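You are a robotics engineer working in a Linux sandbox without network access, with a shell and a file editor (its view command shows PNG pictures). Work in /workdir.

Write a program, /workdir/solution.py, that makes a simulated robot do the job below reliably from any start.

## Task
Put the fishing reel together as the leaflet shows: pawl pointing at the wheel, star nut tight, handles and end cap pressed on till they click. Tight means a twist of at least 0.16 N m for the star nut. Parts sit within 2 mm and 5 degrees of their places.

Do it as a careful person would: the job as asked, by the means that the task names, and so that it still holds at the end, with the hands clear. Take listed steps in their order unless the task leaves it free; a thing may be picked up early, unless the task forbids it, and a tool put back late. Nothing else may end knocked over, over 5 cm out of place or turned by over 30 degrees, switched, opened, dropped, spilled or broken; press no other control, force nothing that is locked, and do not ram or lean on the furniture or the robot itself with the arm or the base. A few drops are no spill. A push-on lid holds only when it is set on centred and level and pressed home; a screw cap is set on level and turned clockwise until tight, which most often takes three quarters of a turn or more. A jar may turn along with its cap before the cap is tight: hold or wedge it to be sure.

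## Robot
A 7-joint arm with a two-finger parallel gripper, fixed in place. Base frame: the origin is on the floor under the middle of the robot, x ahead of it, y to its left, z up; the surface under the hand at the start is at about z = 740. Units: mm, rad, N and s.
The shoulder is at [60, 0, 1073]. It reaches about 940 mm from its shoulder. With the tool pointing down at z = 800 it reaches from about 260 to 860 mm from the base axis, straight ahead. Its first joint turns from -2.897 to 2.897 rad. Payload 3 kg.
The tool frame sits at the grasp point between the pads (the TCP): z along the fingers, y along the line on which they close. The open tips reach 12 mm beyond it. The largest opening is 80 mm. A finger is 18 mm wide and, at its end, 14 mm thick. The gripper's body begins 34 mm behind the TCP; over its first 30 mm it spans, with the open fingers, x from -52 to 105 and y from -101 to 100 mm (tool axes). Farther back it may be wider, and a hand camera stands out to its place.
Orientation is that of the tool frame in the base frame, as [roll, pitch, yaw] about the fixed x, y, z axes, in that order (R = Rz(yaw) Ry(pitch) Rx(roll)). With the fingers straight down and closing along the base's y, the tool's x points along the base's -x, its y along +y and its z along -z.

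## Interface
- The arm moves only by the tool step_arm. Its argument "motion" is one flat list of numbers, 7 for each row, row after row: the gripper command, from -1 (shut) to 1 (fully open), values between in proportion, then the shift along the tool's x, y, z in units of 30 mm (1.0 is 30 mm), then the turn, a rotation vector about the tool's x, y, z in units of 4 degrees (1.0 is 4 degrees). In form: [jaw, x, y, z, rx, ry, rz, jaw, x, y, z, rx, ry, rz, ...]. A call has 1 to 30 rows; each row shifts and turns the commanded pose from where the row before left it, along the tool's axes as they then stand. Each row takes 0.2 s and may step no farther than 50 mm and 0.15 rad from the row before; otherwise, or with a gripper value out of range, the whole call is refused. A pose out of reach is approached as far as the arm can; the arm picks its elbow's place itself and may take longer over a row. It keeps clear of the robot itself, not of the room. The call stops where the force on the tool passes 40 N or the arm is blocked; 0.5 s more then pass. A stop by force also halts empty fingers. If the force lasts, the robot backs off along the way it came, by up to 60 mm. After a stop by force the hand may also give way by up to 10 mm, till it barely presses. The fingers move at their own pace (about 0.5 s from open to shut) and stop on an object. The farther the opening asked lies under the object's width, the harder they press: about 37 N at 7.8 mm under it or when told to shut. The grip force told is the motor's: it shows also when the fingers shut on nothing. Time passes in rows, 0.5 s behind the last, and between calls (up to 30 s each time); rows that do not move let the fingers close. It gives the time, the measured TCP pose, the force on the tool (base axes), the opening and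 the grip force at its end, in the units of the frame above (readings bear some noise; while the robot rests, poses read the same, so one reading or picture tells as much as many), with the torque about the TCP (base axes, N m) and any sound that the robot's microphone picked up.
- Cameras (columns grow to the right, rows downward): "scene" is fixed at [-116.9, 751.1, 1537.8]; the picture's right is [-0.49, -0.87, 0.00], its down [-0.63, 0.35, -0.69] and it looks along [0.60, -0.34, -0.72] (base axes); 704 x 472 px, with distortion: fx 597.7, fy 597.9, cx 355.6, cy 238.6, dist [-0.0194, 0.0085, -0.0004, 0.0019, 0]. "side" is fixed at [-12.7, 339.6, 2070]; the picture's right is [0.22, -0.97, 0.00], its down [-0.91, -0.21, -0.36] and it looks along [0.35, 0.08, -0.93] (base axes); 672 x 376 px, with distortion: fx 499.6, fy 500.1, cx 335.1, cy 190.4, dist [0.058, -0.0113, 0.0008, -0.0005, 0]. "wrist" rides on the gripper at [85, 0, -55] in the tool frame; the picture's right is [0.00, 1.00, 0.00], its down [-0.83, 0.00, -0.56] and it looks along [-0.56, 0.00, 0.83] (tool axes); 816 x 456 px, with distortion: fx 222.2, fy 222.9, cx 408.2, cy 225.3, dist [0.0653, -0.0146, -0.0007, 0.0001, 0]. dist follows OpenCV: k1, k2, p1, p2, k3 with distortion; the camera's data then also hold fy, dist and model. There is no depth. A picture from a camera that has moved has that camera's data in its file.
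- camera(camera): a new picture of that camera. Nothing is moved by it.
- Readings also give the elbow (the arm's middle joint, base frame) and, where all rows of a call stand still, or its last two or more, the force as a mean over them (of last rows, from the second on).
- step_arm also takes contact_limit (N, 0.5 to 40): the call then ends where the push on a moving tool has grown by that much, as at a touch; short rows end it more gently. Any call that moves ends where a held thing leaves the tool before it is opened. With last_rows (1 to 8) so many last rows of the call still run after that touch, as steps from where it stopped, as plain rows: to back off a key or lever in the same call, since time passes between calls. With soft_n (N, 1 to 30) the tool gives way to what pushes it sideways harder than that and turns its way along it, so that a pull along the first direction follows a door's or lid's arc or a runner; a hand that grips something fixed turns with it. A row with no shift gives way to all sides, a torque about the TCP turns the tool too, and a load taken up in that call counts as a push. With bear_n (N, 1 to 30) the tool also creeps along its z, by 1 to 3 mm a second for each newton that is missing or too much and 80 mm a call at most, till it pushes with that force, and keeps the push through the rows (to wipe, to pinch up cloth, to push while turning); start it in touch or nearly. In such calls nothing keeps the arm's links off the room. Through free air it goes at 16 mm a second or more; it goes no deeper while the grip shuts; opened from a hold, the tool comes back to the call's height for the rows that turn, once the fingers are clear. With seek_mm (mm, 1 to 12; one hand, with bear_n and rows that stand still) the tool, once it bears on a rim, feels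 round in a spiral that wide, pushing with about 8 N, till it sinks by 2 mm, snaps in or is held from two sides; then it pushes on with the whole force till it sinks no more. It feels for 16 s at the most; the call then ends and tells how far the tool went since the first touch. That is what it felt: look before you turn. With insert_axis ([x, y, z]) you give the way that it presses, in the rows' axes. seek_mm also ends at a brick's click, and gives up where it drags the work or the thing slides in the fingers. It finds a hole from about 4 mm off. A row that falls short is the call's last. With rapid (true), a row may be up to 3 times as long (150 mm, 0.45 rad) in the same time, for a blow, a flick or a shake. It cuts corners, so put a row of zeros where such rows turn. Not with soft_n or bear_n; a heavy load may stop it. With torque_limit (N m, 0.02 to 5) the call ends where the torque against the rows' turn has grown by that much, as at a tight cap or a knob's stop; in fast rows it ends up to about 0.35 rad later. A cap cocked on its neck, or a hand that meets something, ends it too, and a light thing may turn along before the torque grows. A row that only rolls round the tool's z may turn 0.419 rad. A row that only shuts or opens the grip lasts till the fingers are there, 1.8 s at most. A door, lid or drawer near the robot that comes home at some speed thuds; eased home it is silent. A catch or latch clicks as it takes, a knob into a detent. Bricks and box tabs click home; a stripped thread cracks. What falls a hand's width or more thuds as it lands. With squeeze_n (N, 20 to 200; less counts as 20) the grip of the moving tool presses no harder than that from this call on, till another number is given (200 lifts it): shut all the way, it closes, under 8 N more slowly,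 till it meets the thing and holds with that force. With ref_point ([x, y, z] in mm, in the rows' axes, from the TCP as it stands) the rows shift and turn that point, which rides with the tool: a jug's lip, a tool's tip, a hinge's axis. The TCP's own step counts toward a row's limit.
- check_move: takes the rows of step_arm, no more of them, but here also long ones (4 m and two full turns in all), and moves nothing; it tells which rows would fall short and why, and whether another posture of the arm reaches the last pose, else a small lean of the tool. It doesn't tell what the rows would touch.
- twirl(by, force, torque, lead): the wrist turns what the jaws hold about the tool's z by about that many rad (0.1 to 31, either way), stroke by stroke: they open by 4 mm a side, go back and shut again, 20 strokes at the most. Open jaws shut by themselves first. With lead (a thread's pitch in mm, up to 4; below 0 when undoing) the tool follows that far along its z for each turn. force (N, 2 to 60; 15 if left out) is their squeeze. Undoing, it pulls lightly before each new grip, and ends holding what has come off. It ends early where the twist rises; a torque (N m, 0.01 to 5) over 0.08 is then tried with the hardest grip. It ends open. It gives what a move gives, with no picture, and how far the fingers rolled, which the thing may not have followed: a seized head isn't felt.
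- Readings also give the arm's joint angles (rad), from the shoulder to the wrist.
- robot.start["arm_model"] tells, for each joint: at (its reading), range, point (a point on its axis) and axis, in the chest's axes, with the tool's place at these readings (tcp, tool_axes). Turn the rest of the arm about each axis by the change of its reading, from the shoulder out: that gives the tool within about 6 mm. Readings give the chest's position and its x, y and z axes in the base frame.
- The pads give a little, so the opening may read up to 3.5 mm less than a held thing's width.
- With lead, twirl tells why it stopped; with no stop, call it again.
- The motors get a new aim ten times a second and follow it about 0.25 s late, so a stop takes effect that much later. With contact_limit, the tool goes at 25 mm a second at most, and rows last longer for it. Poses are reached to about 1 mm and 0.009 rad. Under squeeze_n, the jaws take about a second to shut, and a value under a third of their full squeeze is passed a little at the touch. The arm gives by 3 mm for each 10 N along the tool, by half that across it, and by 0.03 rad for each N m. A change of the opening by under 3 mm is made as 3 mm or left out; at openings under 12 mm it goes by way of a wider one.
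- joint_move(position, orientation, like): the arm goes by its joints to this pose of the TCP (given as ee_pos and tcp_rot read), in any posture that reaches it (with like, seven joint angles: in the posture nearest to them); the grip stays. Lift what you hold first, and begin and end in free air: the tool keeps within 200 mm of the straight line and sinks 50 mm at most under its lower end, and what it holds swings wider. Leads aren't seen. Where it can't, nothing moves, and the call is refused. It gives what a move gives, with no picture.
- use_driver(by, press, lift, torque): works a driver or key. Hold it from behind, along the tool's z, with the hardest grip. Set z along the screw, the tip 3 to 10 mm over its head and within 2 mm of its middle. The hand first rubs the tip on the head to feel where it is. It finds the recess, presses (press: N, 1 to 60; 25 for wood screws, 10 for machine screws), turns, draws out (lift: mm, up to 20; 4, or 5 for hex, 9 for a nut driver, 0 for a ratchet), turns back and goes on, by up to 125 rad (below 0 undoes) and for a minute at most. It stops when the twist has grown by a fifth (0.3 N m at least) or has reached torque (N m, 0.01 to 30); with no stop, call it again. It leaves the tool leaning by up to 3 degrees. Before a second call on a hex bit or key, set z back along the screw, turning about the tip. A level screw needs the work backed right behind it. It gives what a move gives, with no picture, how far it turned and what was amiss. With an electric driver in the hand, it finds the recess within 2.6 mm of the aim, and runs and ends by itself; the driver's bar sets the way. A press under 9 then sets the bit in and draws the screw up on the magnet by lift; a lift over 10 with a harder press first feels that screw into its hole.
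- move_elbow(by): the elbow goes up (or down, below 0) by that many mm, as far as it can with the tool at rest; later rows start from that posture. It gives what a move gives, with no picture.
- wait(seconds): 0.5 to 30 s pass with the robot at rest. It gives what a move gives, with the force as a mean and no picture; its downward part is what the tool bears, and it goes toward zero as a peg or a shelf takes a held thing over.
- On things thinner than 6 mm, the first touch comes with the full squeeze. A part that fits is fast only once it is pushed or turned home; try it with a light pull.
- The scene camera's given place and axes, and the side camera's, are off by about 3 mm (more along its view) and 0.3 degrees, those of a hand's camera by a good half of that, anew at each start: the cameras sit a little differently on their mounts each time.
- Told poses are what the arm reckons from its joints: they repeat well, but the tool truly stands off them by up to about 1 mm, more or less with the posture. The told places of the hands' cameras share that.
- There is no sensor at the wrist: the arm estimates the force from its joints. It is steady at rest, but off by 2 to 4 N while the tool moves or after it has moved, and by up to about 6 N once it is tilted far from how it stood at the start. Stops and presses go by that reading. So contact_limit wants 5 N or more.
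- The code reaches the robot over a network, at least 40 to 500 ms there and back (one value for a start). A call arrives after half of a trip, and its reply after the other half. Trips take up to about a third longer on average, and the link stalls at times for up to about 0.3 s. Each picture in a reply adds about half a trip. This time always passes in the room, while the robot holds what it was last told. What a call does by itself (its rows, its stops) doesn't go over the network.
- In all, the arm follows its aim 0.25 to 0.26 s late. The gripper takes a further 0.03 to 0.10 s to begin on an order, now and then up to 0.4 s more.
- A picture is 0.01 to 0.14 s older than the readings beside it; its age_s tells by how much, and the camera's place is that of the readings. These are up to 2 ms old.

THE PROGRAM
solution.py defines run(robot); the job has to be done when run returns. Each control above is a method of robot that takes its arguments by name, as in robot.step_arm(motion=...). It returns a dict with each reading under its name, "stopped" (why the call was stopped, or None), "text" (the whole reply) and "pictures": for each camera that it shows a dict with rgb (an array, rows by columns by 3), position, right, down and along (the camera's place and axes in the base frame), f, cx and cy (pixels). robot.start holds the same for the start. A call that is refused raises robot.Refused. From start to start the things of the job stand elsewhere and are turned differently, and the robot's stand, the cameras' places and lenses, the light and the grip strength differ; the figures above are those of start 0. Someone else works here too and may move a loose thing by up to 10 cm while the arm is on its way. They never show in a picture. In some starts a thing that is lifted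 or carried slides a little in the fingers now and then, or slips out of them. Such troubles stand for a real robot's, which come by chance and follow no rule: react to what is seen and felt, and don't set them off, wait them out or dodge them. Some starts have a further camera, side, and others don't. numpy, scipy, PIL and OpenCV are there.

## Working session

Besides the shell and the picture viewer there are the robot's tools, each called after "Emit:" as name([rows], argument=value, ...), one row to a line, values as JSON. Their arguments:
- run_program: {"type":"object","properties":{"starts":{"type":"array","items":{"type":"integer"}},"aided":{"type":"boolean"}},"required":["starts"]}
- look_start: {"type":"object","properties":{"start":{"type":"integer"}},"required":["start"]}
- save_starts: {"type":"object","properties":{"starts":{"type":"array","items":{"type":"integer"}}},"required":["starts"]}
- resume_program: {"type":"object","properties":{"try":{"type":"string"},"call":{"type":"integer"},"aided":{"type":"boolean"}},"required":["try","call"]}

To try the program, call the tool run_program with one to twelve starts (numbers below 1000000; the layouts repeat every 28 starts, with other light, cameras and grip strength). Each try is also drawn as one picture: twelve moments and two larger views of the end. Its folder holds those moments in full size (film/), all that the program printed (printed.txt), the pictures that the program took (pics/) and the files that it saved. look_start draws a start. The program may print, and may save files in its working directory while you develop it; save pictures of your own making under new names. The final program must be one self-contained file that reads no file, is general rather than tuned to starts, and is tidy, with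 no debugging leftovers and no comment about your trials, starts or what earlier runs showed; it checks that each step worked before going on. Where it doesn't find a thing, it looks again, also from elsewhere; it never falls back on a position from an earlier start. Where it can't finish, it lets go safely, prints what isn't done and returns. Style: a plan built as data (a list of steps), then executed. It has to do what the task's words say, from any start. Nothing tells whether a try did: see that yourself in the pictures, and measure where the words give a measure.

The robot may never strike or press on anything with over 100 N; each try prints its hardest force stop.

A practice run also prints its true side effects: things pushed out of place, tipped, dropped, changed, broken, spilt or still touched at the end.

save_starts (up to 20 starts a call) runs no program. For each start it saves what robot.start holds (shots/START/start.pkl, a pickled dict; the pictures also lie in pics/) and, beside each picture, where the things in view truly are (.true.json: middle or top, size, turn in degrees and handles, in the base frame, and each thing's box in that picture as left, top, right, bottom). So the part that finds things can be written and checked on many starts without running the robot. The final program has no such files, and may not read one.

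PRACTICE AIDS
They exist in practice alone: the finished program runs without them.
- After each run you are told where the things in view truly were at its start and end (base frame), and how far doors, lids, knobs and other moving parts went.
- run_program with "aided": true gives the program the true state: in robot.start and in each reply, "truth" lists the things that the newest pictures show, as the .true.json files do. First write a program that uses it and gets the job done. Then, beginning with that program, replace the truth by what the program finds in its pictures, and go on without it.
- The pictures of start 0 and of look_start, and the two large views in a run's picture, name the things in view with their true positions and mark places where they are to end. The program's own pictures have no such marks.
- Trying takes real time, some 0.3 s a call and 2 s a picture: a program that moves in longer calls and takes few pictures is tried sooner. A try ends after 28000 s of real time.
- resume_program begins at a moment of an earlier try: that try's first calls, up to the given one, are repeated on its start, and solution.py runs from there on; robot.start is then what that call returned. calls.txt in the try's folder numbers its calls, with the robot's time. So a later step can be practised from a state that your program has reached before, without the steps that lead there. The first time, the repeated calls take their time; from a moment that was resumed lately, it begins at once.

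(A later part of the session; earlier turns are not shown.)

```bash
cd /workdir && wc -l src/*.py dev/*.py && cat src/a_head.py src/b_models.py
```

```text
   188 src/a_head.py
   185 src/b_models.py
   217 src/c_vision.py
   130 src/d_arm.py
   210 src/e_bench.py
   137 src/f_moves.py
   297 src/g_job.py
    85 dev/debug.py
    15 dev/e1.py
    17 dev/e10.py
     9 dev/e11.py
    35 dev/e12.py
    27 dev/e2.py
    30 dev/e3.py
    11 dev/e4.py
    32 dev/e5.py
    13 dev/e6.py
    11 dev/e7.py
    15 dev/e8.py
    27 dev/e9.py
    99 dev/lib.py
    56 dev/mini.py
    13 dev/sheet.py
    15 dev/survey.py
     9 dev/t1.py
    19 dev/t10.py
    22 dev/t11.py
    10 dev/t12.py
    12 dev/t13.py
    11 dev/t14.py
    18 dev/t15.py
    47 dev/t16.py
     6 dev/t17.py
    15 dev/t18.py
    13 dev/t2.py
     9 dev/t3.py
    33 dev/t4.py
    29 dev/t5.py
    16 dev/t6.py
    13 dev/t7.py
    39 dev/t8.py
    16 dev/t9.py
    38 dev/util.py
  2249 total
"""Puts the fishing reel together as its leaflet shows.

Every thing has a small solid model. The models serve to find and measure the things in the
pictures of the hand's camera, and to keep the hand clear of them. Lengths are in mm, angles in
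degrees. A thing's pose is a 4 x 4 matrix; a pose of the tool is [x, y, z, yaw, tilt].
"""
import functools
import itertools
from dataclasses import dataclass

import cv2
import numpy as np
from scipy.ndimage import maximum_filter
from scipy.spatial import ConvexHull
from scipy.spatial.transform import Rotation

UP = np.array([0.0, 0.0, 1.0])


class Setback(Exception):
    """An attempt went wrong; the step can be tried again."""


# ---------------------------------------------------------------- geometry

def frame(place=(0, 0, 0), yaw=0.0, pitch=0.0):
    pose = np.eye(4)
    pose[:3, :3] = Rotation.from_euler('ZY', [yaw, pitch], degrees=True).as_matrix()
    pose[:3, 3] = place
    return pose


def tool_frame(pose):
    """Fingers down and the camera on the -x side at yaw 0; a tilt above 0 lowers the camera."""
    return frame(pose[:3], pose[3], -pose[4]) @ np.diag([-1.0, 1.0, -1.0, 1.0])


def apply(pose, points):
    return np.asarray(points, float) @ pose[:3, :3].T + pose[:3, 3]


def heading(vector):
    return np.degrees(np.arctan2(vector[1], vector[0]))


def towards_yaw(yaw):
    return np.array([np.cos(np.radians(yaw)), np.sin(np.radians(yaw)), 0.0])


def lean_of(pose):
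    return np.degrees(np.arccos(np.clip(pose[2, 2], -1, 1)))


def wrap(angle, period=360.0):
    return (angle + period / 2) % period - period / 2


def unit(vectors):
    return vectors / (np.linalg.norm(vectors, axis=-1, keepdims=True) + 1e-9)


def circle(radius, count=20, at=(0, 0)):
    turn = np.arange(count) * 2 * np.pi / count
    return np.c_[np.cos(turn), np.sin(turn)] * radius + at


def rectangle(x0, x1, y0, y1):
    return np.array([[x0, y0], [x1, y0], [x1, y1], [x0, y1]], float)


def level(outline, z):
    return np.c_[outline, np.full(len(outline), float(z))]


def lattice(x0, x1, y0, y1, step):
    xs, ys = (np.linspace(a, b, int(round((b - a) / step)) + 1) for a, b in ((x0, x1), (y0, y1)))
    return np.stack(np.meshgrid(xs, ys, indexing='ij'), -1)


class Shape:
    """Convex solids, the edges that show in a picture, and points of known colour."""

    def __init__(self, spacing=1.2):
        self.spacing = spacing
        self.solids, self.drums, self.paints = [], [], []
        self.points, self.tangents, self.skin = np.zeros((3, 0, 3))

    def line(self, start, end):
        start, end = np.asarray(start, float), np.asarray(end, float)
        count = max(1, int(round(np.linalg.norm(end - start) / self.spacing)))
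        points = start + np.outer((np.arange(count) + 0.5) / count, end - start)
        self.points = np.r_[self.points, points]
        self.tangents = np.r_[self.tangents, np.tile(unit(end - start), (count, 1))]
        return self

    def loop(self, corners):
        for start, end in zip(corners, np.roll(corners, -1, 0)):
            self.line(start, end)
        return self

    def rings(self, z, *radii, at=(0, 0)):
        for radius in radii:
            spokes = level(circle(1, max(10, int(2 * np.pi * radius / self.spacing))), 0)
            self.points = np.r_[self.points, spokes * radius + [*at, z]]
            self.tangents = np.r_[self.tangents, np.cross(UP, spokes)]
        return self

    def solid(self, corners):
        corners = np.asarray(corners, float)
        planes = np.unique(ConvexHull(corners).equations.round(4), axis=0)
        middle = corners.mean(0)
        self.solids.append((planes, middle, np.linalg.norm(corners - middle, axis=1).max()))
        low, high = corners.min(0), corners.max(0)
        grid = np.stack(np.meshgrid(*(np.linspace(a, b, int((b - a) / 10) + 2) for a, b in zip(low, high))), -1)
        grid = grid.reshape(-1, 3)
        depth = (grid @ planes[:, :3].T + planes[:, 3]).max(1)
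        self.skin = np.r_[self.skin, corners, grid[(depth < 0.1) & (depth > -7)]]
        return self

    def block(self, outline, bottom, top):
        return self.solid(np.r_[level(outline, bottom), level(outline, top)])

    def drum(self, radius, bottom, top, at=(0, 0), top_radius=None, outlined=True):
        count, top_radius = 32 if radius > 40 else 16, top_radius or radius
        if outlined:
            self.drums.append((np.array([*at, bottom], float), radius, (top_radius - radius) / (top - bottom), top - bottom))
        return self.solid(np.r_[level(circle(radius, count, at), bottom), level(circle(top_radius, count, at), top)])

    def paint(self, colour, inside, outside=()):
        """The colour shows at the points inside, and not at those outside."""
        self.paints.append((colour, np.asarray(inside, float), np.asarray(outside, float).reshape(-1, 2)))
        return self

    def edges(self, pose, eye):
        """Edge points and their directions in the room, with the outlines of the drums seen from eye."""
        points, tangents = [self.points], [self.tangents]
        local_eye = apply(np.linalg.inv(pose), eye)
        for foot, radius, flare, height in self.drums:
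            towards = (local_eye - foot) * [1, 1, 0]
            cosine = (radius + flare * (local_eye - foot)[2]) / (np.linalg.norm(towards) + 1e-9)
            if abs(cosine) < 0.9:
                heights = np.arange(self.spacing / 2, height, self.spacing)
                for side in (-1, 1):
                    spoke = cosine * unit(towards) + side * np.sqrt(1 - cosine ** 2) * np.cross(UP, unit(towards))
                    points.append(foot + radius * spoke + np.outer(heights, UP + flare * spoke))
                    tangents.append(np.tile(unit(UP + flare * spoke), (len(heights), 1)))
        return apply(pose, np.concatenate(points)), np.concatenate(tangents) @ pose[:3, :3].T

    def entry(self, pose, eye, points, shrink=0.4):
        """How far along each ray from eye (0) to a point (1) the shape begins; infinite where it is missed."""
        inverse = np.linalg.inv(pose)
        rays = (points - eye) @ inverse[:3, :3].T
        eye = apply(inverse, eye) + 0 * rays
        directions = unit(rays)
        first = np.full(len(rays), np.inf)
        for planes, middle, radius in self.solids:
            near = np.linalg.norm(np.cross(middle - eye, directions), axis=1) < radius
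            rate = rays[near] @ planes[:, :3].T
            rate[np.abs(rate) < 1e-9] = 1e-9
            meet = -(eye[near] @ planes[:, :3].T + planes[:, 3] + shrink) / rate
            enter = np.where(rate < 0, meet, -np.inf).max(1, initial=0.0)
            leave = np.where(rate > 0, meet, np.inf).min(1, initial=np.inf)
            first[near] = np.minimum(first[near], np.where(enter < leave, enter, np.inf))
        return first

    def gap(self, pose, points, most=40.0):
        """The distance from the shape to the nearest of the points, a little short at its corners."""
        local = apply(np.linalg.inv(pose), points)
        for planes, middle, radius in self.solids:
            near = local[((local - middle) ** 2).sum(1) < (radius + max(most, 0)) ** 2]
            if len(near):
                most = min(most, (near @ planes[:, :3].T + planes[:, 3]).max(1).min())
        return most


@dataclass(eq=False)
class Thing:
    shape: Shape
    pose: np.ndarray

    @property
    def place(self):
        return self.pose[:3, 3]

    @property
    def yaw(self):
        return heading(self.pose[:3, 0])


# ---------------------------------------------------------------- models

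# Colours as (mean, spread) of [log red/green, log blue/green, log green], less the table's.
# Narrow faces have two means: from afar and from close by.
BRASS = (0.64, -0.86, 0.15), (0.16, 0.28, 0.65)
BLACK = (0.35, 0.00, -0.45), (0.12, 0.10, 0.40)
RED = (1.30, -0.12, -0.30), (0.30, 0.14, 0.50)
STEEL = (0.40, -0.04, 0.35), (0.11, 0.13, 0.60)
CREAM = (0.42, -0.11, 0.63), (0.11, 0.13, 0.35)
LEATHER = [(0.68, -0.60, 0.35), (0.77, -0.70, 0.27)], (0.10, 0.14, 0.30)
SEAL = [(0.85, -0.06, 0.05), (1.20, -0.20, -0.28)], (0.25, 0.12, 0.50)
VARNISH = (0.88, -0.42, -0.26), (0.20, 0.20, 0.40)
WOOD = (0.66, -0.47, 0.00), (0.10, 0.12, 0.35)
BLUE = (0.07, 0.19, 0.00), (0.13, 0.07, 0.30)
TABLE = (0.00, 0.00, 0.00), (0.16, 0.10, 0.60)
PAPER = (0.42, -0.16, 0.20), (0.12, 0.14, 0.60)

TABLE_HEIGHT = 740.0
RIDGES, RIDGE_TOP = (-50, 0, 50), 15.0
SPINDLE_TOP = np.array([0.0, 0.0, 140.0])
PAWL_PIN = np.array([0.0, -41.7, 45.5])
HANDLE_PIN = np.array([54.2, 0.0, 46.5])


def disc_shape(radius, height, rings, colour, paint_radius, wall_shows=True):
    shape = Shape().drum(radius, 0, height, outlined=wall_shows).rings(height, radius, *rings)
    if wall_shows:
        shape.rings(0, radius)
    return shape.paint(colour, level(circle(paint_radius), height), np.r_[circle(radius + 7), circle(1, 5)])


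def pawl_shape():
    turn = np.radians(np.linspace(69.5, 290.5, 14))
    outline = np.r_[7.15 * np.c_[np.cos(turn), np.sin(turn)], [[20.4, 0]]]
    shape = Shape().drum(7.15, 0, 11.6).block(outline, 0, 11.6)
    shape.loop(level(outline, 11.6)).loop(level(outline, 0)).rings(11.6, 3.45)
    face = [(6, 0), (7, 2), (7, -2), (9, 0), (11, 0), (13, 0), (2, 5), (2, -5)]
    return shape.paint(RED, level(face, 11.6), circle(21, at=(5, 0)))


def nut_shape():
    shape, outline = Shape().drum(16.1, 0, 12.3, outlined=False).rings(12.3, 5.25), []
    lobe = [(15.4, -4.8), (22.4, -4), (23.9, -2), (23.9, 2), (22.4, 4), (15.4, 4.8), (13.9, 8)]
    for yaw in range(0, 360, 60):
        corners = apply(frame(yaw=yaw), level(lobe, 12.3))
        shape.block(corners[:6, :2], 0, 12.3)
        outline.extend(corners)
    face = np.r_[circle(10.5, 12), circle(19, 6)]
    return shape.loop(np.array(outline)).paint(STEEL, level(face, 12.3), np.r_[circle(31), circle(1, 5)])


def spool_shape():
    shape = Shape(2.5).drum(70.3, 0, 28.7, outlined=False).drum(20.9, 28.7, 42.9, outlined=False)
    shape.rings(28.7, 70.3).rings(42.9, 20.9, 14.45)
    shape.spacing = 1.2
    for at in (HANDLE_PIN[:2], -HANDLE_PIN[:2]):
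        shape.drum(2.8, 28.7, 46, at).rings(46, 2.1, at=at).rings(28.7, 2.8, at=at)
    return shape.paint(VARNISH, level(np.r_[circle(40), circle(63)], 28.7), circle(90))


def handle_shape():
    """The origin is at the mouth of the hole; z points to the head."""
    shape = Shape().drum(10.6, 0, 19).drum(10.6, 19, 27.3, top_radius=11.9).drum(11.9, 27.3, 31, top_radius=8.2)
    shape.rings(0, 10.4, 3.4).rings(27.3, 11.9).rings(31, 8.2)
    return shape.paint(CREAM, [(0, y, z) for y in (-5, 0, 5) for z in (7, 13, 19, 25)], circle(27))


def cap_shape():
    shape = Shape().drum(8.85, 0, 13.4).drum(8.85, 13.4, 18, top_radius=5)
    shape.rings(0, 8.85).rings(13.4, 8.85).rings(18, 5)
    return shape.paint(BRASS, level(np.r_[circle(4, 6), circle(1.5, 3)], 15), np.r_[circle(15), circle(20)])


def base_shape():
    """The origin is on the table under the spindle; x points to the foot at the back."""
    board = rectangle(-84.8, 100.1, -85.1, 85.1)
    shape = Shape(3).block(board, 0, 28).loop(level(board, 28)).drum(72, 28, 35, outlined=False).rings(35, 72)
    shape.rings(28, 72).block(rectangle(88, 93, -36, 36), 28, 46).block(rectangle(70, 90, -10, 10), 28, 35)
    shape.spacing = 1.2
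    shape.drum(9, 35, 39.5, outlined=False).rings(39.5, 9).drum(4.75, 39.5, SPINDLE_TOP[2]).rings(SPINDLE_TOP[2], 4)
    shape.drum(2.5, 35, PAWL_PIN[2], PAWL_PIN[:2], outlined=False)
    for x in (-9.5, 9.5):
        guide = rectangle(x - 1.6, x + 1.6, -50.1, -33.2)
        shape.block(guide, 35, 38.4).loop(level(guide, 38.4))
    wood = [(x, y) for x in (-76, -60, 60, 76, 92) for y in (-62, 62, -78, 78)] + [(-79, 0), (0, 79), (0, -79)]
    beside = [(x, y) for x in (-70, 0, 90) for y in (-110, 110)]
    return shape.paint(BLUE, level(circle(58), 35)).paint(WOOD, level(wood, 28), beside)


def rack_shape():
    board = rectangle(-30, 30, -80, 80)
    shape = Shape(3).block(board, 0, 7.5).loop(level(board, 7.5))
    for y in RIDGES:
        shape.block(rectangle(-25, 25, y - 3.5, y + 3.5), 7.5, RIDGE_TOP)
    wood = [(x, y) for x in (-22, 0, 22) for y in (-73, -25, 25, 73)]
    beside = [(x, y) for x in (-42, 42) for y in (-60, -20, 20, 60)] + [(0, -90), (0, 90)]
    return shape.paint(WOOD, level(wood, 7.5), beside)


def leaflet_shape():
    """The origin is the middle of the lower edge; the sheet leans back along x."""
    sheet = np.array([[0, -210, 3], [0, 210, 3], [112, 210, 265], [112, -210, 265]], float)
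    shape = Shape(6).solid(np.r_[sheet, sheet + [8, 0, 0]]).block(rectangle(0, 190, -210, 210), 0, 4).loop(sheet)
    across = np.linspace(-200, 200, 21)
    before = [(-12, y) for y in across] + [(8, y) for y in (-245, -235, -225, 225, 235, 245)]
    return shape.paint(PAPER, [(x, y, 12) for x in (5, 12) for y in across], before)


@functools.lru_cache(maxsize=None)
def hand_shape(opening):
    """The gripper, its camera and the wrist, in the tool's axes."""
    shape = Shape()
    for side in (-1, 1):
        tip = [(x, y, z) for x in (-9, 9) for y in (0, 14) for z in (-6, 12)]
        shank = [(x, y, z) for x in (-10.5, 10.5) for y, z in ((8, -6), (15, -5), (26, -21), (26, -34), (11, -34))]
        for corners in (tip, shank):
            shape.solid((np.array(corners, float) + [0, opening / 2, 0]) * [1, side, 1])
    shape.solid(np.r_[level(rectangle(-22, 22, -101, 101), -34), level(rectangle(-32, 32, -102, 102), -62),
                      level(rectangle(-32, 32, -102, 102), -100)])
    return shape


def body_shape():
    """What rides on the hand outside the camera's view."""
    shape = Shape().block(rectangle(-54, -28, -45, 45), -90, -38).drum(62, -265, -100, outlined=False)
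    camera = [(x, y, z) for y in (-45, 45) for x, z in ((95, -49), (106, -60), (90, -95), (70, -64))]
    return shape.solid(camera).block(rectangle(30, 90, -30, 30), -125, -75)


def pad_shape(opening):
    """The edges of the two dark pads, on which the hand's camera is calibrated."""
    lines = np.array([[(8.8, 9.43, -4), (8.8, 9.43, 7.5)], [(-7, 8.42, -5.47), (7, 8.42, -5.47)],
                      [(8.8, 1, 9.5), (8.8, 8, 9.5)], [(8.8, 1.5, -5.47), (8.8, 7.5, -5.47)],
                      [(8.8, 14.39, -3.5), (8.8, 14.39, 7.5)]]) + [0, opening / 2, 0]
    shape = Shape(0.9)
    for start, end in np.r_[lines, lines * [1, -1, 1]]:
        shape.line(start, end)
    return shape


@dataclass(eq=False)
class Kind:
    """A sort of thing. period: the turn after which it looks the same, 0 if it is round.
    width: between the pads. hold: how high over its foot the grasp point belongs.
    tilts: the least, the best and the greatest tilt of the tool against its axis.
    grip_period: the turn from one way of gripping it to the next."""
    name: str
    shape: Shape
    period: float = 0.0
    height: float = 0.0
    width: float = 0.0
    hold: float = 13.0
    tilts: tuple = (-25, 0, 28)
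    can_lie: bool = False
    grip_period: float = 15.0

    def yaws(self, step):
        return np.arange(0, self.period or 1, step)

    def middle(self, thing):
        return apply(thing.pose, UP * self.height / 2)

    def stances(self, step):
        """The poses in which it rests on a level surface at the origin, in groups that look alike."""
        on_side = frame((-self.height / 2, 0, self.width / 2 + 0.3), pitch=90)
        lying = [[frame(yaw=yaw + half) @ on_side for yaw in np.arange(0, 180, step)] for half in (0, 180)]
        return [[frame(yaw=yaw) for yaw in self.yaws(step)]] + (lying if self.can_lie else [])


BODY = body_shape()
BASE = Kind('reel base', base_shape(), 360)
RACK = Kind('rack', rack_shape(), 180)
LEAFLET = Kind('leaflet', leaflet_shape(), 360)
WHEEL = Kind('click wheel', disc_shape(18.7, 10, [5.7], BRASS, 12), 0, 10, 37)
PAWL = Kind('pawl', pawl_shape(), 360, 12, 14, 19.5, (24, 28, 30), grip_period=360)
BEARING = Kind('bearing', disc_shape(13, 7.7, [10.7, 8.1, 5.5], SEAL, 9.4, False), 0, 8, 26, 14)
SPOOL = Kind('spool', spool_shape(), 180, 43, 42, 46, (-12, 0, 24))
WASHER = Kind('washer', disc_shape(14.9, 3.2, [5.55], LEATHER, 10.5, False), 0, 4, 30, 10)
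COLLAR = Kind('collar', disc_shape(16.8, 8.7, [5.7], BLACK, 11.5), 0, 9, 34)
NUT = Kind('star nut', nut_shape(), 60, 13, 44, grip_period=60)
HANDLE = Kind('handle', handle_shape(), 0, 31, 22, 22.5, (-10, 55, 62), can_lie=True)
CAP = Kind('end cap', cap_shape(), 0, 18, 18, 14.5, (-25, 0, 62), can_lie=True)
PARTS = (SPOOL, WHEEL, PAWL, BEARING, WASHER, COLLAR, NUT, HANDLE, CAP)
```

```bash
cd /workdir && cat src/c_vision.py src/d_arm.py
```

```text
# ---------------------------------------------------------------- pictures

NO_SHIFT = np.zeros((1, 3))
LIKELY, SURE = 0.3, 0.45


class View:
    """A picture with its camera, and the things that are known to stand in its way."""

    def __init__(self, picture, screens=(), shift=(0, 0, 0), table_tone=(0, 0, 0)):
        self.axes = np.array([picture['right'], picture['down'], picture['along']], float)
        self.eye = np.array(picture['position'], float) + np.dot(shift, self.axes)
        self.focal = np.array([picture['f'], picture.get('fy', picture['f'])])
        self.middle = np.array([picture['cx'], picture['cy']])
        self.distortion = picture.get('dist', [0] * 5)
        self.screens = list(screens)
        image = cv2.GaussianBlur(np.asarray(picture['rgb'], np.float32), (0, 0), 0.6)
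        self.size = np.array(image.shape[1::-1])
        across, down = (cv2.Scharr(image, cv2.CV_32F, *way) / 32 for way in ((1, 0), (0, 1)))
        self.slopes = np.dstack([(a * b).mean(2) for a, b in ((across, across), (across, down), (down, down))])
        self.light = cv2.GaussianBlur(image.mean(2), (0, 0), 2.5) + 40
        red, green, blue = np.moveaxis(np.log(image + 8), 2, 0)
        self.tones = np.dstack([red - green, blue - green, green])
        self.table_tone = np.array(table_tone, float)

    def project(self, points):
        local = (points - self.eye) @ self.axes.T
        depth = np.maximum(local[..., 2], 1e-3)
        x, y = np.clip(local[..., 0] / depth, -2, 2), np.clip(local[..., 1] / depth, -2, 2)
        k1, k2, p1, p2, k3 = self.distortion
        r2 = np.minimum(x * x + y * y, 5.0)
        scale = 1 + r2 * (k1 + r2 * (k2 + r2 * k3))
        bent = np.stack([x * scale + 2 * p1 * x * y + p2 * (r2 + 2 * x * x),
                         y * scale + p1 * (r2 + 2 * y * y) + 2 * p2 * x * y], -1)
        return bent * self.focal + self.middle

    def sees(self, points, screens=()):
        pixels = self.project(points)
        seen = ((pixels > 3) & (pixels < self.size - 4)).all(1) & ((points - self.eye) @ self.axes[2] > 10)
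        for thing in (*self.screens, *screens):
            seen[seen] = thing.shape.entry(thing.pose, self.eye, points[seen]) >= 1
        return seen

    @staticmethod
    def sample(image, pixels):
        """Reads an image at a 2-D array of pixel positions."""
        return cv2.remap(image, pixels.astype(np.float32), None, cv2.INTER_LINEAR, borderMode=cv2.BORDER_REPLICATE)

    def find_table_tone(self):
        """The colour of the blue-green table top, to which all other colours are referred."""
        tones = self.tones[::4, ::4].reshape(-1, 3)
        cloth = tones[(tones[:, 0] < -0.2) & (np.abs(tones[:, 1]) < 0.2)]
        return np.median(cloth if len(cloth) > 100 else tones, axis=0)

    def likeness(self, colour, points):
        """From 0 to 1: how like the colour the picture is at a 2-D array of points."""
        means, spread = colour
        tones = self.sample(self.tones, self.project(points)) - self.table_tone
        return np.exp(-0.5 * np.min([(((tones - mean) / spread) ** 2).sum(-1) for mean in np.atleast_2d(means)], axis=0))

    def contrast(self, pixels, normals):
        """The strength of edges across the normals, in grey values per pixel, and the same from 0 to 1."""
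        xx, xy, yy = np.moveaxis(self.sample(self.slopes, pixels), -1, 0)
        nx, ny = normals[..., 0], normals[..., 1]
        power = np.maximum(xx * nx * nx + 2 * xy * nx * ny + yy * ny * ny, 0)
        strength = np.sqrt(power)
        aligned = power / (xx + yy + 1e-6)
        return strength, aligned ** 2 * strength / (strength + 0.03 * self.sample(self.light, pixels))

    def trace(self, thing, screens=()):
        """The thing's visible edge points: in the room, in the picture, their normals there, and px per mm."""
        points, tangents = thing.shape.edges(thing.pose, self.eye)
        seen = self.sees(points, (thing, *screens))
        points, tangents = points[seen], tangents[seen]
        pixels = self.project(points)
        motion = np.stack([self.project(points + 0.1 * axis) - pixels for axis in np.eye(3)], -1) / 0.1
        along = unit(np.einsum('nij,nj->ni', motion, tangents))
        return points, pixels, np.c_[-along[:, 1], along[:, 0]], motion


def search(shape, poses, shifts, views, screens=()):
    """Tries every pose with every shift and gives the thing whose edges lie best in the views."""
    best_score, best_pose = -1.0, poses[0]
    for pose in poses:
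        total, count = np.zeros(len(shifts)), 8.0
        for view in views:
            points, pixels, normals, motion = view.trace(Thing(shape, pose), screens)
            if len(points):
                total += view.contrast(pixels + np.einsum('nij,sj->sni', motion, shifts), normals)[1].sum(1)
                count += len(points)
        if total.max() / count > best_score:
            best_score, best_pose = total.max() / count, frame(shifts[total.argmax()]) @ pose
    return Thing(shape, best_pose)


def nearest_edges(view, pixels, normals, reach):
    """For each point, how far along its normal the likeliest edge lies (px), and how clear that edge is."""
    steps = np.arange(-reach - 0.5, reach + 0.6, 0.25)
    strength, clearness = view.contrast(pixels[:, None] + steps[:, None] * normals[:, None], normals[:, None])
    strength = cv2.GaussianBlur(strength, (7, 1), 1.5)
    before, here, after = strength[:, :-2], strength[:, 1:-1], strength[:, 2:]
    merit = clearness[:, 1:-1] * ((here > before) & (here >= after))
    rows = np.arange(len(pixels))
    best = (merit * np.sqrt(here) * np.exp(-(steps[1:-1] / reach) ** 2)).argmax(1)
    a, b, c = before[rows, best], here[rows, best], after[rows, best]
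    return steps[best + 1] + 0.125 * np.clip((c - a) / (2 * b - a - c + 1e-6), -1, 1), merit[rows, best]


def fit(thing, views, slack, screens=(), axes=np.eye(3), reaches=(3, 3, 2, 1.5, 1.25, 1.25)):
    """Moves the thing onto its edges in the views. slack tells how far it may be off along and about
    the axes. Gives the fitted thing and the share of its edges that were found."""
    scale = np.r_[slack[:3], np.radians(slack[3:])]
    state, pose, support = np.zeros(6), thing.pose, 0.0
    for reach in reaches:
        matrix, pull, found, count = np.eye(6), -state, 0.0, 8.0
        for view in views:
            points, pixels, normals, motion = view.trace(Thing(thing.shape, pose), screens)
            if len(points):
                offsets, clearness = nearest_edges(view, pixels, normals, reach)
                rates = np.einsum('ni,nij->nj', normals, motion)
                rates = np.c_[rates @ axes, np.cross(points - pose[:3, 3], rates) @ axes] * scale
                weights = 3 * clearness ** 2 / (1 + (offsets / (0.35 * reach)) ** 2)
                matrix += rates.T @ (rates * weights[:, None])
                pull = pull + rates.T @ (weights * offsets)
                found += ((clearness > 0.35) & (np.abs(offsets) < 0.8)).sum()
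                count += len(points)
        state = state + np.linalg.solve(matrix, pull)
        pose = thing.pose.copy()
        pose[:3, 3] += axes @ (state * scale)[:3]
        pose[:3, :3] = Rotation.from_rotvec(axes @ (state * scale)[3:]).as_matrix() @ pose[:3, :3]
        support = found / count
    return Thing(thing.shape, pose), support


def colour_match(thing, views, screens=()):
    """From 0 to 1: how well the thing's worst-matching colour agrees with the views."""
    matches = []
    for colour, points, _ in thing.shape.paints:
        points = apply(thing.pose, points)
        seen = [(view, points[view.sees(points, screens)]) for view in views]
        values = [view.likeness(colour, spots[None])[0] for view, spots in seen if len(spots)]
        matches.append(np.concatenate(values).mean() if values else 0.0)
    return min(matches)


def ground_height(spots, table, things):
    """The height of whatever is uppermost at the spots."""
    floor = level(spots, table)
    depth = np.ones(len(floor))
    for thing in things:
        near = np.linalg.norm(spots - thing.place[:2], axis=1) < np.linalg.norm(thing.shape.skin, axis=1).max()
        entry = thing.shape.entry(thing.pose, floor[near] + 300 * UP, floor[near], shrink=0)
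        depth[near] = np.minimum(depth[near], entry)
    return table + 300 * (1 - depth)


class Chart:
    """The table seen from above, put together from several views."""
    CELL = 2.5

    def __init__(self, views, middle, extent, table, supports=(), screens=()):
        self.views, self.screens = views, (*supports, *screens)
        self.grid = lattice(-extent, extent, -extent, extent, self.CELL) + middle[:2]
        spots, size = self.grid.reshape(-1, 2), self.grid.shape[:2]
        self.ground = maximum_filter(ground_height(spots, table, supports).reshape(size), 5)
        coarse = np.dstack([self.grid, self.ground + 12])[::2, ::2]
        masks = [view.sees(coarse.reshape(-1, 3), self.screens).reshape(coarse.shape[:2]) for view in views]
        self.masks = [cv2.resize(mask.astype(np.float32), size[::-1]) for mask in masks]
        cloth = cv2.morphologyEx((self.likeness(TABLE, 0) > 0.4).astype(np.uint8), cv2.MORPH_OPEN, np.ones((9, 9)))
        hull = cv2.convexHull(cv2.findNonZero(cloth if cloth.any() else cloth + 1))
        self.on_table = cv2.fillConvexPoly(np.zeros(size, np.uint8), hull, 1)
        self.table_outline = self.grid[hull[:, 0, 1], hull[:, 0, 0]].astype(np.float32)

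    def likeness(self, colour, height):
        points = np.dstack([self.grid, self.ground + height])
        total = sum(view.likeness(colour, points) * mask for view, mask in zip(self.views, self.masks))
        return (total / np.maximum(sum(self.masks), 1)).astype(np.float32)

    def response(self, image, inside, outside):
        """At every cell, the image's mean over the offsets inside less its mean over those outside."""
        reach = int(np.abs(np.r_[inside, outside]).max() / self.CELL) + 2
        kernel = np.zeros((2 * reach + 1,) * 2, np.float32)
        for offsets, sign in ((inside, 1), (outside, -1)):
            np.add.at(kernel, tuple((offsets / self.CELL + reach).round().astype(int).T), sign / max(len(offsets), 1))
        return cv2.filter2D(image, -1, kernel, borderType=cv2.BORDER_CONSTANT)

    def peaks(self, kind, poses, count):
        """Where the kind's colours show best in one of these poses."""
        images = [self.likeness(colour, apply(poses[0], inside)[:, 2].mean()) for colour, inside, _ in kind.shape.paints]
        best, choice = np.zeros(self.ground.shape), np.zeros(self.ground.shape, int)
        for index, pose in enumerate(poses):
            turn = frame(yaw=heading(pose[:3, 1]) - 90)
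            score = np.prod([np.maximum(self.response(image, apply(pose, inside)[:, :2], apply(turn, level(outside, 0))[:, :2]), 0)
                             for image, (_, inside, outside) in zip(images, kind.shape.paints)], axis=0) * self.on_table
            choice[score > best] = index
            best = np.maximum(best, score)
        cells = np.argwhere((best == maximum_filter(best, 9)) & (best > 0.1))
        cells = sorted(map(tuple, cells), key=lambda cell: -best[cell])[:count]
        return [(best[cell], frame((*self.grid[cell], self.ground[cell])), poses[choice[cell]]) for cell in cells]

    def find(self, kind, count=3, stances=None):
        """The likeliest sightings of a kind of thing, as (score, thing), best first."""
        found = []
        shifts = level(lattice(-7.5, 7.5, -7.5, 7.5, 1.5).reshape(-1, 2), 0)
        for poses in stances or kind.stances(6 if kind.period == 180 or kind is BASE else 15):
            for strength, spot, stance in self.peaks(kind, poses, count + 1):
                nearby = poses if kind in PARTS else [frame(yaw=turn) @ stance for turn in np.arange(-4.5, 5, 1.5)]
                thing = search(kind.shape, [spot @ pose for pose in nearby], shifts, self.views, self.screens)
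                thing, support = fit(thing, self.views, (3, 3, 1, 0.1, 0.1, 5), self.screens)
                found.append((np.sqrt(strength * support), thing))
        best = []
        for score, thing in sorted(found, key=lambda sighting: -sighting[0]):
            if all(np.linalg.norm(kind.middle(thing) - kind.middle(other)) > 18 for _, other in best):
                best.append((score, thing))
        return best[:count]


# ---------------------------------------------------------------- the arm

def between(start, goal, stride, turn):
    """Tool poses in even steps from start, which is left out, to goal."""
    change = goal - start
    count = int(max(np.linalg.norm(change[:3]) / stride, np.abs(change[3:]).max() / turn)) + 1
    return [start + change * step / count for step in range(1, count + 1)]


def lifted(pose, by):
    return pose + [0, 0, by, 0, 0]


def tool_pose(point, spot, yaw, tilt):
    """The tool's pose that brings a point, given in the tool's axes, to a spot in the room."""
    return np.r_[spot - apply(tool_frame([0, 0, 0, yaw, tilt]), point), yaw, tilt]


class Arm:
    """Moves the tool, always from its measured pose. load is the held thing, in the tool's axes."""
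    YAW_RANGE = (-108, 198)
    FULL_STRETCH = 700.0

    def __init__(self, robot):
        self.robot, self.reading = robot, robot.start
        self.shoulder = np.add(robot.start['chest position'], robot.start['arm_model']['point'][0])
        self.opening, self.load, self.snapped = 80.0, None, False

    @property
    def place(self):
        return np.array(self.reading['ee_pos'], float)

    @property
    def tool(self):
        tool = frame(self.place)
        tool[:3, :3] = Rotation.from_euler('xyz', self.reading['tcp_rot']).as_matrix()
        return tool

    @property
    def pose(self):
        """The yaw counts whole turns, as the last joint does."""
        tool = self.tool
        rough_yaw = heading(self.place) - np.degrees(self.reading['joint angles'][6])
        yaw = rough_yaw + wrap(heading(tool[:3, 1]) - 90 - rough_yaw)
        return np.r_[self.place, yaw, heading([-tool[2, 2], tool[:3, 2] @ towards_yaw(yaw)])]

    @property
    def width(self):
        return self.reading['gripper_width']

    @property
    def force(self):
        return np.array(self.reading.get('mean force', self.reading['contact_force']), float)

    @property
    def held(self):
        return Thing(self.load.shape, self.tool @ self.load.pose)

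    def stretch(self, pose):
        """How far the wrist is from the shoulder in this pose."""
        tool = tool_frame(pose)
        hand = apply(tool, [0, 0, -207]) - self.shoulder
        return np.hypot(hand @ tool[:3, 2], np.linalg.norm(np.cross(hand, tool[:3, 2])) - 88)

    def yaws_at(self, spot, yaws):
        """Those of the yaws, give or take whole turns, that the last joint allows over a spot."""
        least, most = heading(spot) + np.array(self.YAW_RANGE)
        return [yaw for yaw in least + (np.asarray(yaws) - least) % 360 if yaw <= most]

    def rows(self, frames, stride=45.0, turn=8.0):
        rows, last = [], self.tool
        for goal in frames:
            shift = goal[:3, 3] - last[:3, 3]
            spin = Rotation.from_matrix(last[:3, :3].T @ goal[:3, :3]).as_rotvec()
            count = int(max(np.linalg.norm(shift) / stride, np.degrees(np.linalg.norm(spin)) / turn)) + 1
            for done in np.arange(count) / count:
                axes = last[:3, :3] @ Rotation.from_rotvec(spin * done).as_matrix()
                rows.append([self.opening / 40 - 1, *(shift @ axes / count / 30), *(np.degrees(spin) / count / 4)])
            last = goal
        return rows

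    def frames(self, poses):
        corners = [self.pose, *poses]
        return [tool_frame(pose) for start, goal in zip(corners, poses) for pose in between(start, goal, 1000, 31)]

    def take_in(self, reading):
        """Notes a reply; tells whether the call ran to its end."""
        self.reading = reading
        self.snapped |= any(line.startswith('heard') and ('snap' in line or 'click' in line)
                            for line in reading['text'].splitlines())
        if self.load and self.width < 6:
            self.load = None
            raise Setback('the part slipped out of the fingers')
        return not reading['stopped'] and 'out of reach' not in reading['text']

    def send(self, rows, **options):
        return all(self.take_in(self.robot.step_arm(motion=np.ravel(rows[at:at + 30]).tolist(), **options))
                   for at in range(0, len(rows), 30))

    def can_follow(self, poses):
        rows = self.rows(self.frames(poses), 1000, 45)
        return len(rows) <= 30 and 'every row is in reach' in self.robot.check_move(motion=np.ravel(rows).tolist())['text']

    def follow(self, poses, stride=45.0):
        if not self.send(self.rows(self.frames(poses), stride)):
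            raise Setback('the arm was stopped on its way')

    def shift(self, by, stride=20.0, **options):
        return self.send(self.rows([frame(by) @ self.tool], stride), **options)

    def settle(self, pose, within=0.4):
        """Goes straight to a pose nearby, and takes up what the joints' friction leaves."""
        for _ in range(6):
            miss = pose - self.pose
            if np.hypot(*miss[:2]) < within and abs(miss[2]) < 0.8 and np.abs(miss[3:]).max() < 0.8:
                break
            self.follow([self.pose + miss * (1.0 if np.abs(miss).max() > 2 else 0.7)], stride=15)

    def grip(self, opening):
        self.opening, self.load = min(opening, 80.0), None
        self.send(self.rows([self.tool]))

    def twirl(self, **options):
        self.take_in(self.robot.twirl(**options))
        self.opening = self.width
        return self.reading['stopped'] or ''

    def picture(self):
        return self.robot.camera(camera='wrist')['pictures']['wrist']
```

```bash
cd /workdir && cat src/e_bench.py
```

```text
# ---------------------------------------------------------------- the bench

class Bench:
    """What is known to be on the table. The poses of the mounted parts are in the base's axes."""

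    def __init__(self):
        self.base = self.rack = self.leaflet = self.table_outline = None
        self.loose = {kind: [] for kind in PARTS}
        self.mounted = {}

    @property
    def table(self):
        return self.base.place[2] if self.base else TABLE_HEIGHT

    def on_reel(self, step):
        return Thing(step.part.shape, self.base.pose @ self.mounted[step])

    def mount(self, step, thing):
        self.mounted[step] = np.linalg.inv(self.base.pose) @ thing.pose

    def fixed(self, but=None):
        return [self.base, self.rack, self.leaflet, *(self.on_reel(step) for step in self.mounted if step is not but)]

    def things(self, but=None):
        loose = [thing for things in self.loose.values() for thing in things if thing is not but]
        return self.fixed(but) + loose

    def cloud(self, but=None):
        return np.concatenate([apply(thing.pose, thing.shape.skin) for thing in self.things(but)])

    def note(self, kind, thing):
        """A loose part has been measured: it takes the place of all that was sighted there."""
        for other, things in self.loose.items():
            things[:] = [old for old in things if np.linalg.norm(other.middle(old) - kind.middle(thing)) > 16]
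        self.loose[kind].insert(0, thing)

    def is_free(self, kind, thing):
        """Whether a sighting can be of a loose part rather than of one on the reel."""
        return all(np.linalg.norm((kind.middle(thing) - self.on_reel(step).place)[:2]) > 16 for step in self.mounted)

    def post(self, step):
        """The top of the spindle or pin that the step's part goes on."""
        if step.post == 'spindle':
            return apply(self.base.pose, SPINDLE_TOP)
        if step.post == 'pawl pin':
            return apply(self.base.pose, PAWL_PIN)
        spool = next(pose for mounted, pose in self.mounted.items() if mounted.part is SPOOL)
        right, left = sorted(apply(spool, [HANDLE_PIN, HANDLE_PIN * [-1, 1, 1]]), key=lambda pin: pin[1])
        return apply(self.base.pose, left if step.post == 'left pin' else right)

    def ridges(self):
        return [self.rack.pose @ frame((0, y, RIDGE_TOP)) for y in RIDGES]

    def rests(self, kind, spot):
        """The planes on which a part near a spot may rest: level ones, and slopes off the rack's ridges."""
        heights = ground_height(spot[:2] + circle(9, 12), self.table, self.fixed())
        planes = [frame((*spot[:2], height)) for height in np.unique([heights.min(), heights.max()])]
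        for ridge in self.ridges():
            along, across, _ = apply(np.linalg.inv(ridge), spot)
            if abs(along) < 40 and abs(across) < 25 and kind.height < 10:
                planes += [ridge @ frame((along, 3.5 * side, 0), 90 * side, lean) for side in (-1, 1) for lean in (21, 29)]
        return planes

    def bears(self, kind, thing):
        """Whether a part in this pose neither floats nor cuts into what is under it."""
        if lean_of(thing.pose) > 60:
            return True
        underside = apply(thing.pose, level(np.r_[circle(4.5, 12), circle(0.35 * kind.width, 12)], 0))
        gaps = underside[:, 2] - ground_height(underside[:, :2], self.table, self.fixed())
        return gaps.min() > -2.5 and gaps[:12].min() < 3.0

    def clearance(self, pose, opening, cloud, load=None, floor=-np.inf):
        """The gap between the hand, with its load, and the table's things; the fingers may come down to floor."""
        tool, hand = tool_frame(pose), hand_shape(round(opening))
        gap = min(BODY.gap(tool, cloud), hand.gap(tool, cloud[cloud[:, 2] > floor]),
                  apply(tool, BODY.skin)[:, 2].min() - self.table)
        if floor < self.table:
            gap = min(gap, apply(tool, hand.skin)[:, 2].min() - self.table)
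        if load:
            gap = min(gap, load.shape.gap(tool @ load.pose, cloud), apply(tool @ load.pose, load.shape.skin)[:, 2].min() - self.table)
        return gap

    def free_spots(self, near):
        """Spots on the table with room for the hand all round, the nearest first."""
        spots = lattice(-700, 700, -700, 700, 25).reshape(-1, 2)
        spots = spots[np.abs(np.linalg.norm(spots, axis=1) - 520) < 130]
        spots = np.array([spot for spot in spots if cv2.pointPolygonTest(self.table_outline, tuple(spot), True) > 60])
        cloud = self.cloud()
        room = [np.min(np.linalg.norm(cloud[:, :2] - spot, axis=1) - np.minimum(cloud[:, 2] - self.table, 50)) for spot in spots]
        cost = np.linalg.norm(spots - near[:2], axis=1) - 10 * np.minimum(room, 70)
        return level(spots[np.argsort(cost)], self.table)


# ---------------------------------------------------------------- seeing

class Eye:
    """Finds and measures things with the hand's camera."""

    def __init__(self, arm, bench):
        self.arm, self.bench = arm, bench
        self.shift, self.table_tone = np.zeros(3), np.zeros(3)

    def look(self):
        hand = Thing(hand_shape(round(self.arm.width)), self.arm.tool)
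        return View(self.arm.picture(), [hand], self.shift, self.table_tone)

    def calibrate(self):
        """Finds where the camera truly sits from the open fingers in its picture."""
        view, tool = View(self.arm.picture()), self.arm.tool
        shifts = np.array(list(itertools.product(np.arange(-5.6, 5.7, 0.7), repeat=3)))
        pads, support = fit(search(pad_shape(self.arm.width), [tool], shifts, [view]), [view], (5, 5, 5, 0, 0, 0))
        if support < 0.5:
            raise Setback('the fingers are not seen')
        self.shift, self.table_tone = view.axes @ (tool[:3, 3] - pads.place), view.find_table_tone()

    def find_fixtures(self, views, middle):
        """Finds the base, the rack and the leaflet behind them; tells whether all were seen."""
        bench, chart = self.bench, Chart(views, middle, 600, TABLE_HEIGHT)
        bases, racks = ([thing for score, thing in chart.find(kind, 1) if score > LIKELY] for kind in (BASE, RACK))
        if not (bases and racks):
            return False
        facing = [[frame(yaw=bases[0].yaw + turn) for turn in range(-30, 31, 5)]]
        for _, leaflet in chart.find(LEAFLET, 4, facing):
            if 100 < apply(np.linalg.inv(bases[0].pose), leaflet.place)[0] < 330:
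                sideways = np.outer(np.arange(-80, 81, 1.5), leaflet.pose[:3, 1])
                bench.leaflet = fit(search(LEAFLET.shape, [leaflet.pose], sideways, views), views, (3, 3, 0, 0, 0, 1))[0]
                bench.base, bench.rack, bench.table_outline = bases[0], racks[0], chart.table_outline
                return True
        return False

    def chart(self, views, middle, extent):
        base, rack, leaflet, *mounted = self.bench.fixed()
        return Chart(views, middle, extent, self.bench.table, [base, rack, *mounted], [leaflet])

    def refit(self, thing, view, screens):
        """A thing that stands level, measured anew; None where it is not seen."""
        shifts = level(lattice(-3, 3, -3, 3, 0.75).reshape(-1, 2), 0)
        thing = search(thing.shape, [thing.pose], shifts, [view], screens)
        thing, support = fit(thing, [view], (1.5, 1.5, 0.3, 0, 0, 1.5), screens)
        return thing if support > 0.3 else None

    def refit_reel(self, view, hiding=()):
        bench = self.bench
        base = self.refit(bench.base, view, [*bench.fixed()[1:], *hiding])
        bench.base = base or bench.base
        for step in [step for step in bench.mounted if step.part is SPOOL]:
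            screens, spool = [*bench.fixed(step), *hiding], bench.on_reel(step)
            spool = search(SPOOL.shape, [spool.pose @ frame(yaw=turn) for turn in np.arange(-90, 90, 1.5)], NO_SHIFT, [view], screens)
            spool, support = fit(spool, [view], (0.15, 0.15, 0.3, 0, 0, 2), screens)
            if support > 0.3:
                bench.mount(step, spool)
        return base is not None

    def measure(self, kind, spot, view):
        """The part that rests near a spot, as (score, thing)."""
        screens, best = self.bench.fixed(), (0.0, None)
        wide, narrow = (level(lattice(-reach, reach, -reach, reach, 1).reshape(-1, 2), 0) for reach in (12, 1))
        for plane in self.bench.rests(kind, spot):
            axes = plane[:3, :3]
            for coarse, fine in zip(kind.stances(15), kind.stances(3)):
                thing = search(kind.shape, [plane @ pose for pose in coarse], wide @ axes.T, [view], screens)
                origin = plane.copy()
                origin[:3, 3] = kind.middle(thing) - axes @ kind.middle(Thing(kind.shape, fine[0])) if kind.can_lie else thing.place
                thing = search(kind.shape, [origin @ pose for pose in fine], narrow @ axes.T, [view], screens)
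                rocking = 4 if lean_of(plane) > 5 else 0.1
                thing, support = fit(thing, [view], (2, 2, 0.03, 0.1, rocking, 5), screens, axes)
                score = support * min(1.0, colour_match(thing, [view], screens) / 0.35)
                if score > best[0] and self.bench.bears(kind, thing):
                    best = score, thing
        return best

    def locate(self, kind, guess):
        """A part of this kind at the guess or else not far from it; None if there is none."""
        bench, view, spot = self.bench, self.look(), kind.middle(guess)
        if np.linalg.norm(spot - bench.rack.place) < 120:
            bench.rack = self.refit(bench.rack, view, bench.things(bench.rack)[2:]) or bench.rack
        score, thing = self.measure(kind, spot, view)
        if score < SURE:
            for _, other in self.chart([view], spot, 150).find(kind, 2):
                if bench.is_free(kind, other):
                    score, thing = max((score, thing), self.measure(kind, kind.middle(other), view), key=lambda pair: pair[0])
        return thing if score > LIKELY else None

    def measure_load(self, view):
        """Measures how the held part lies between the fingers."""
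        tool, held = self.arm.tool, self.arm.held
        shifts = level(lattice(-6, 6, -6, 6, 0.75).reshape(-1, 2), 0)[:, [0, 2, 1]] @ tool[:3, :3].T
        kept, kept_support = fit(held, [view], (1, 0.3, 0.03, 0, 0.3, 2), (), tool[:3, :3])
        rocked = [tool @ frame(pitch=pitch) @ self.arm.load.pose for pitch in range(-24, 25, 4)]
        slid, slid_support = fit(search(held.shape, rocked, shifts, [view]), [view], (1, 0.3, 1, 0, 3, 2), (), tool[:3, :3])
        thing, support = (slid, slid_support) if slid_support > kept_support + 0.12 else (kept, kept_support)
        if support < 0.25:
            raise Setback('the part is not seen between the fingers')
        self.arm.load = Thing(held.shape, np.linalg.inv(tool) @ thing.pose)

    def inspect(self, step):
        """The step's part as it sits on its post; None if it is not there."""
        bench, kind, view = self.bench, step.part, self.look()
        bench.mounted.pop(step, None)
        self.refit_reel(view)
        post, screens = bench.post(step), bench.fixed()
        foot = (*post[:2], bench.table + step.seat)
        shifts = np.outer(np.arange(-1.5, post[2] - foot[2] + 1, 0.5), UP)
        thing = search(kind.shape, [frame(foot, yaw) for yaw in kind.yaws(2)], shifts, [view], screens)
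        thing, support = fit(thing, [view], (0.1, 0.1, 2, 1, 1, 5), screens)
        if support * min(1.0, colour_match(thing, [view], screens) / 0.35) < LIKELY:
            return None
        bench.mount(step, thing)
        return thing
```

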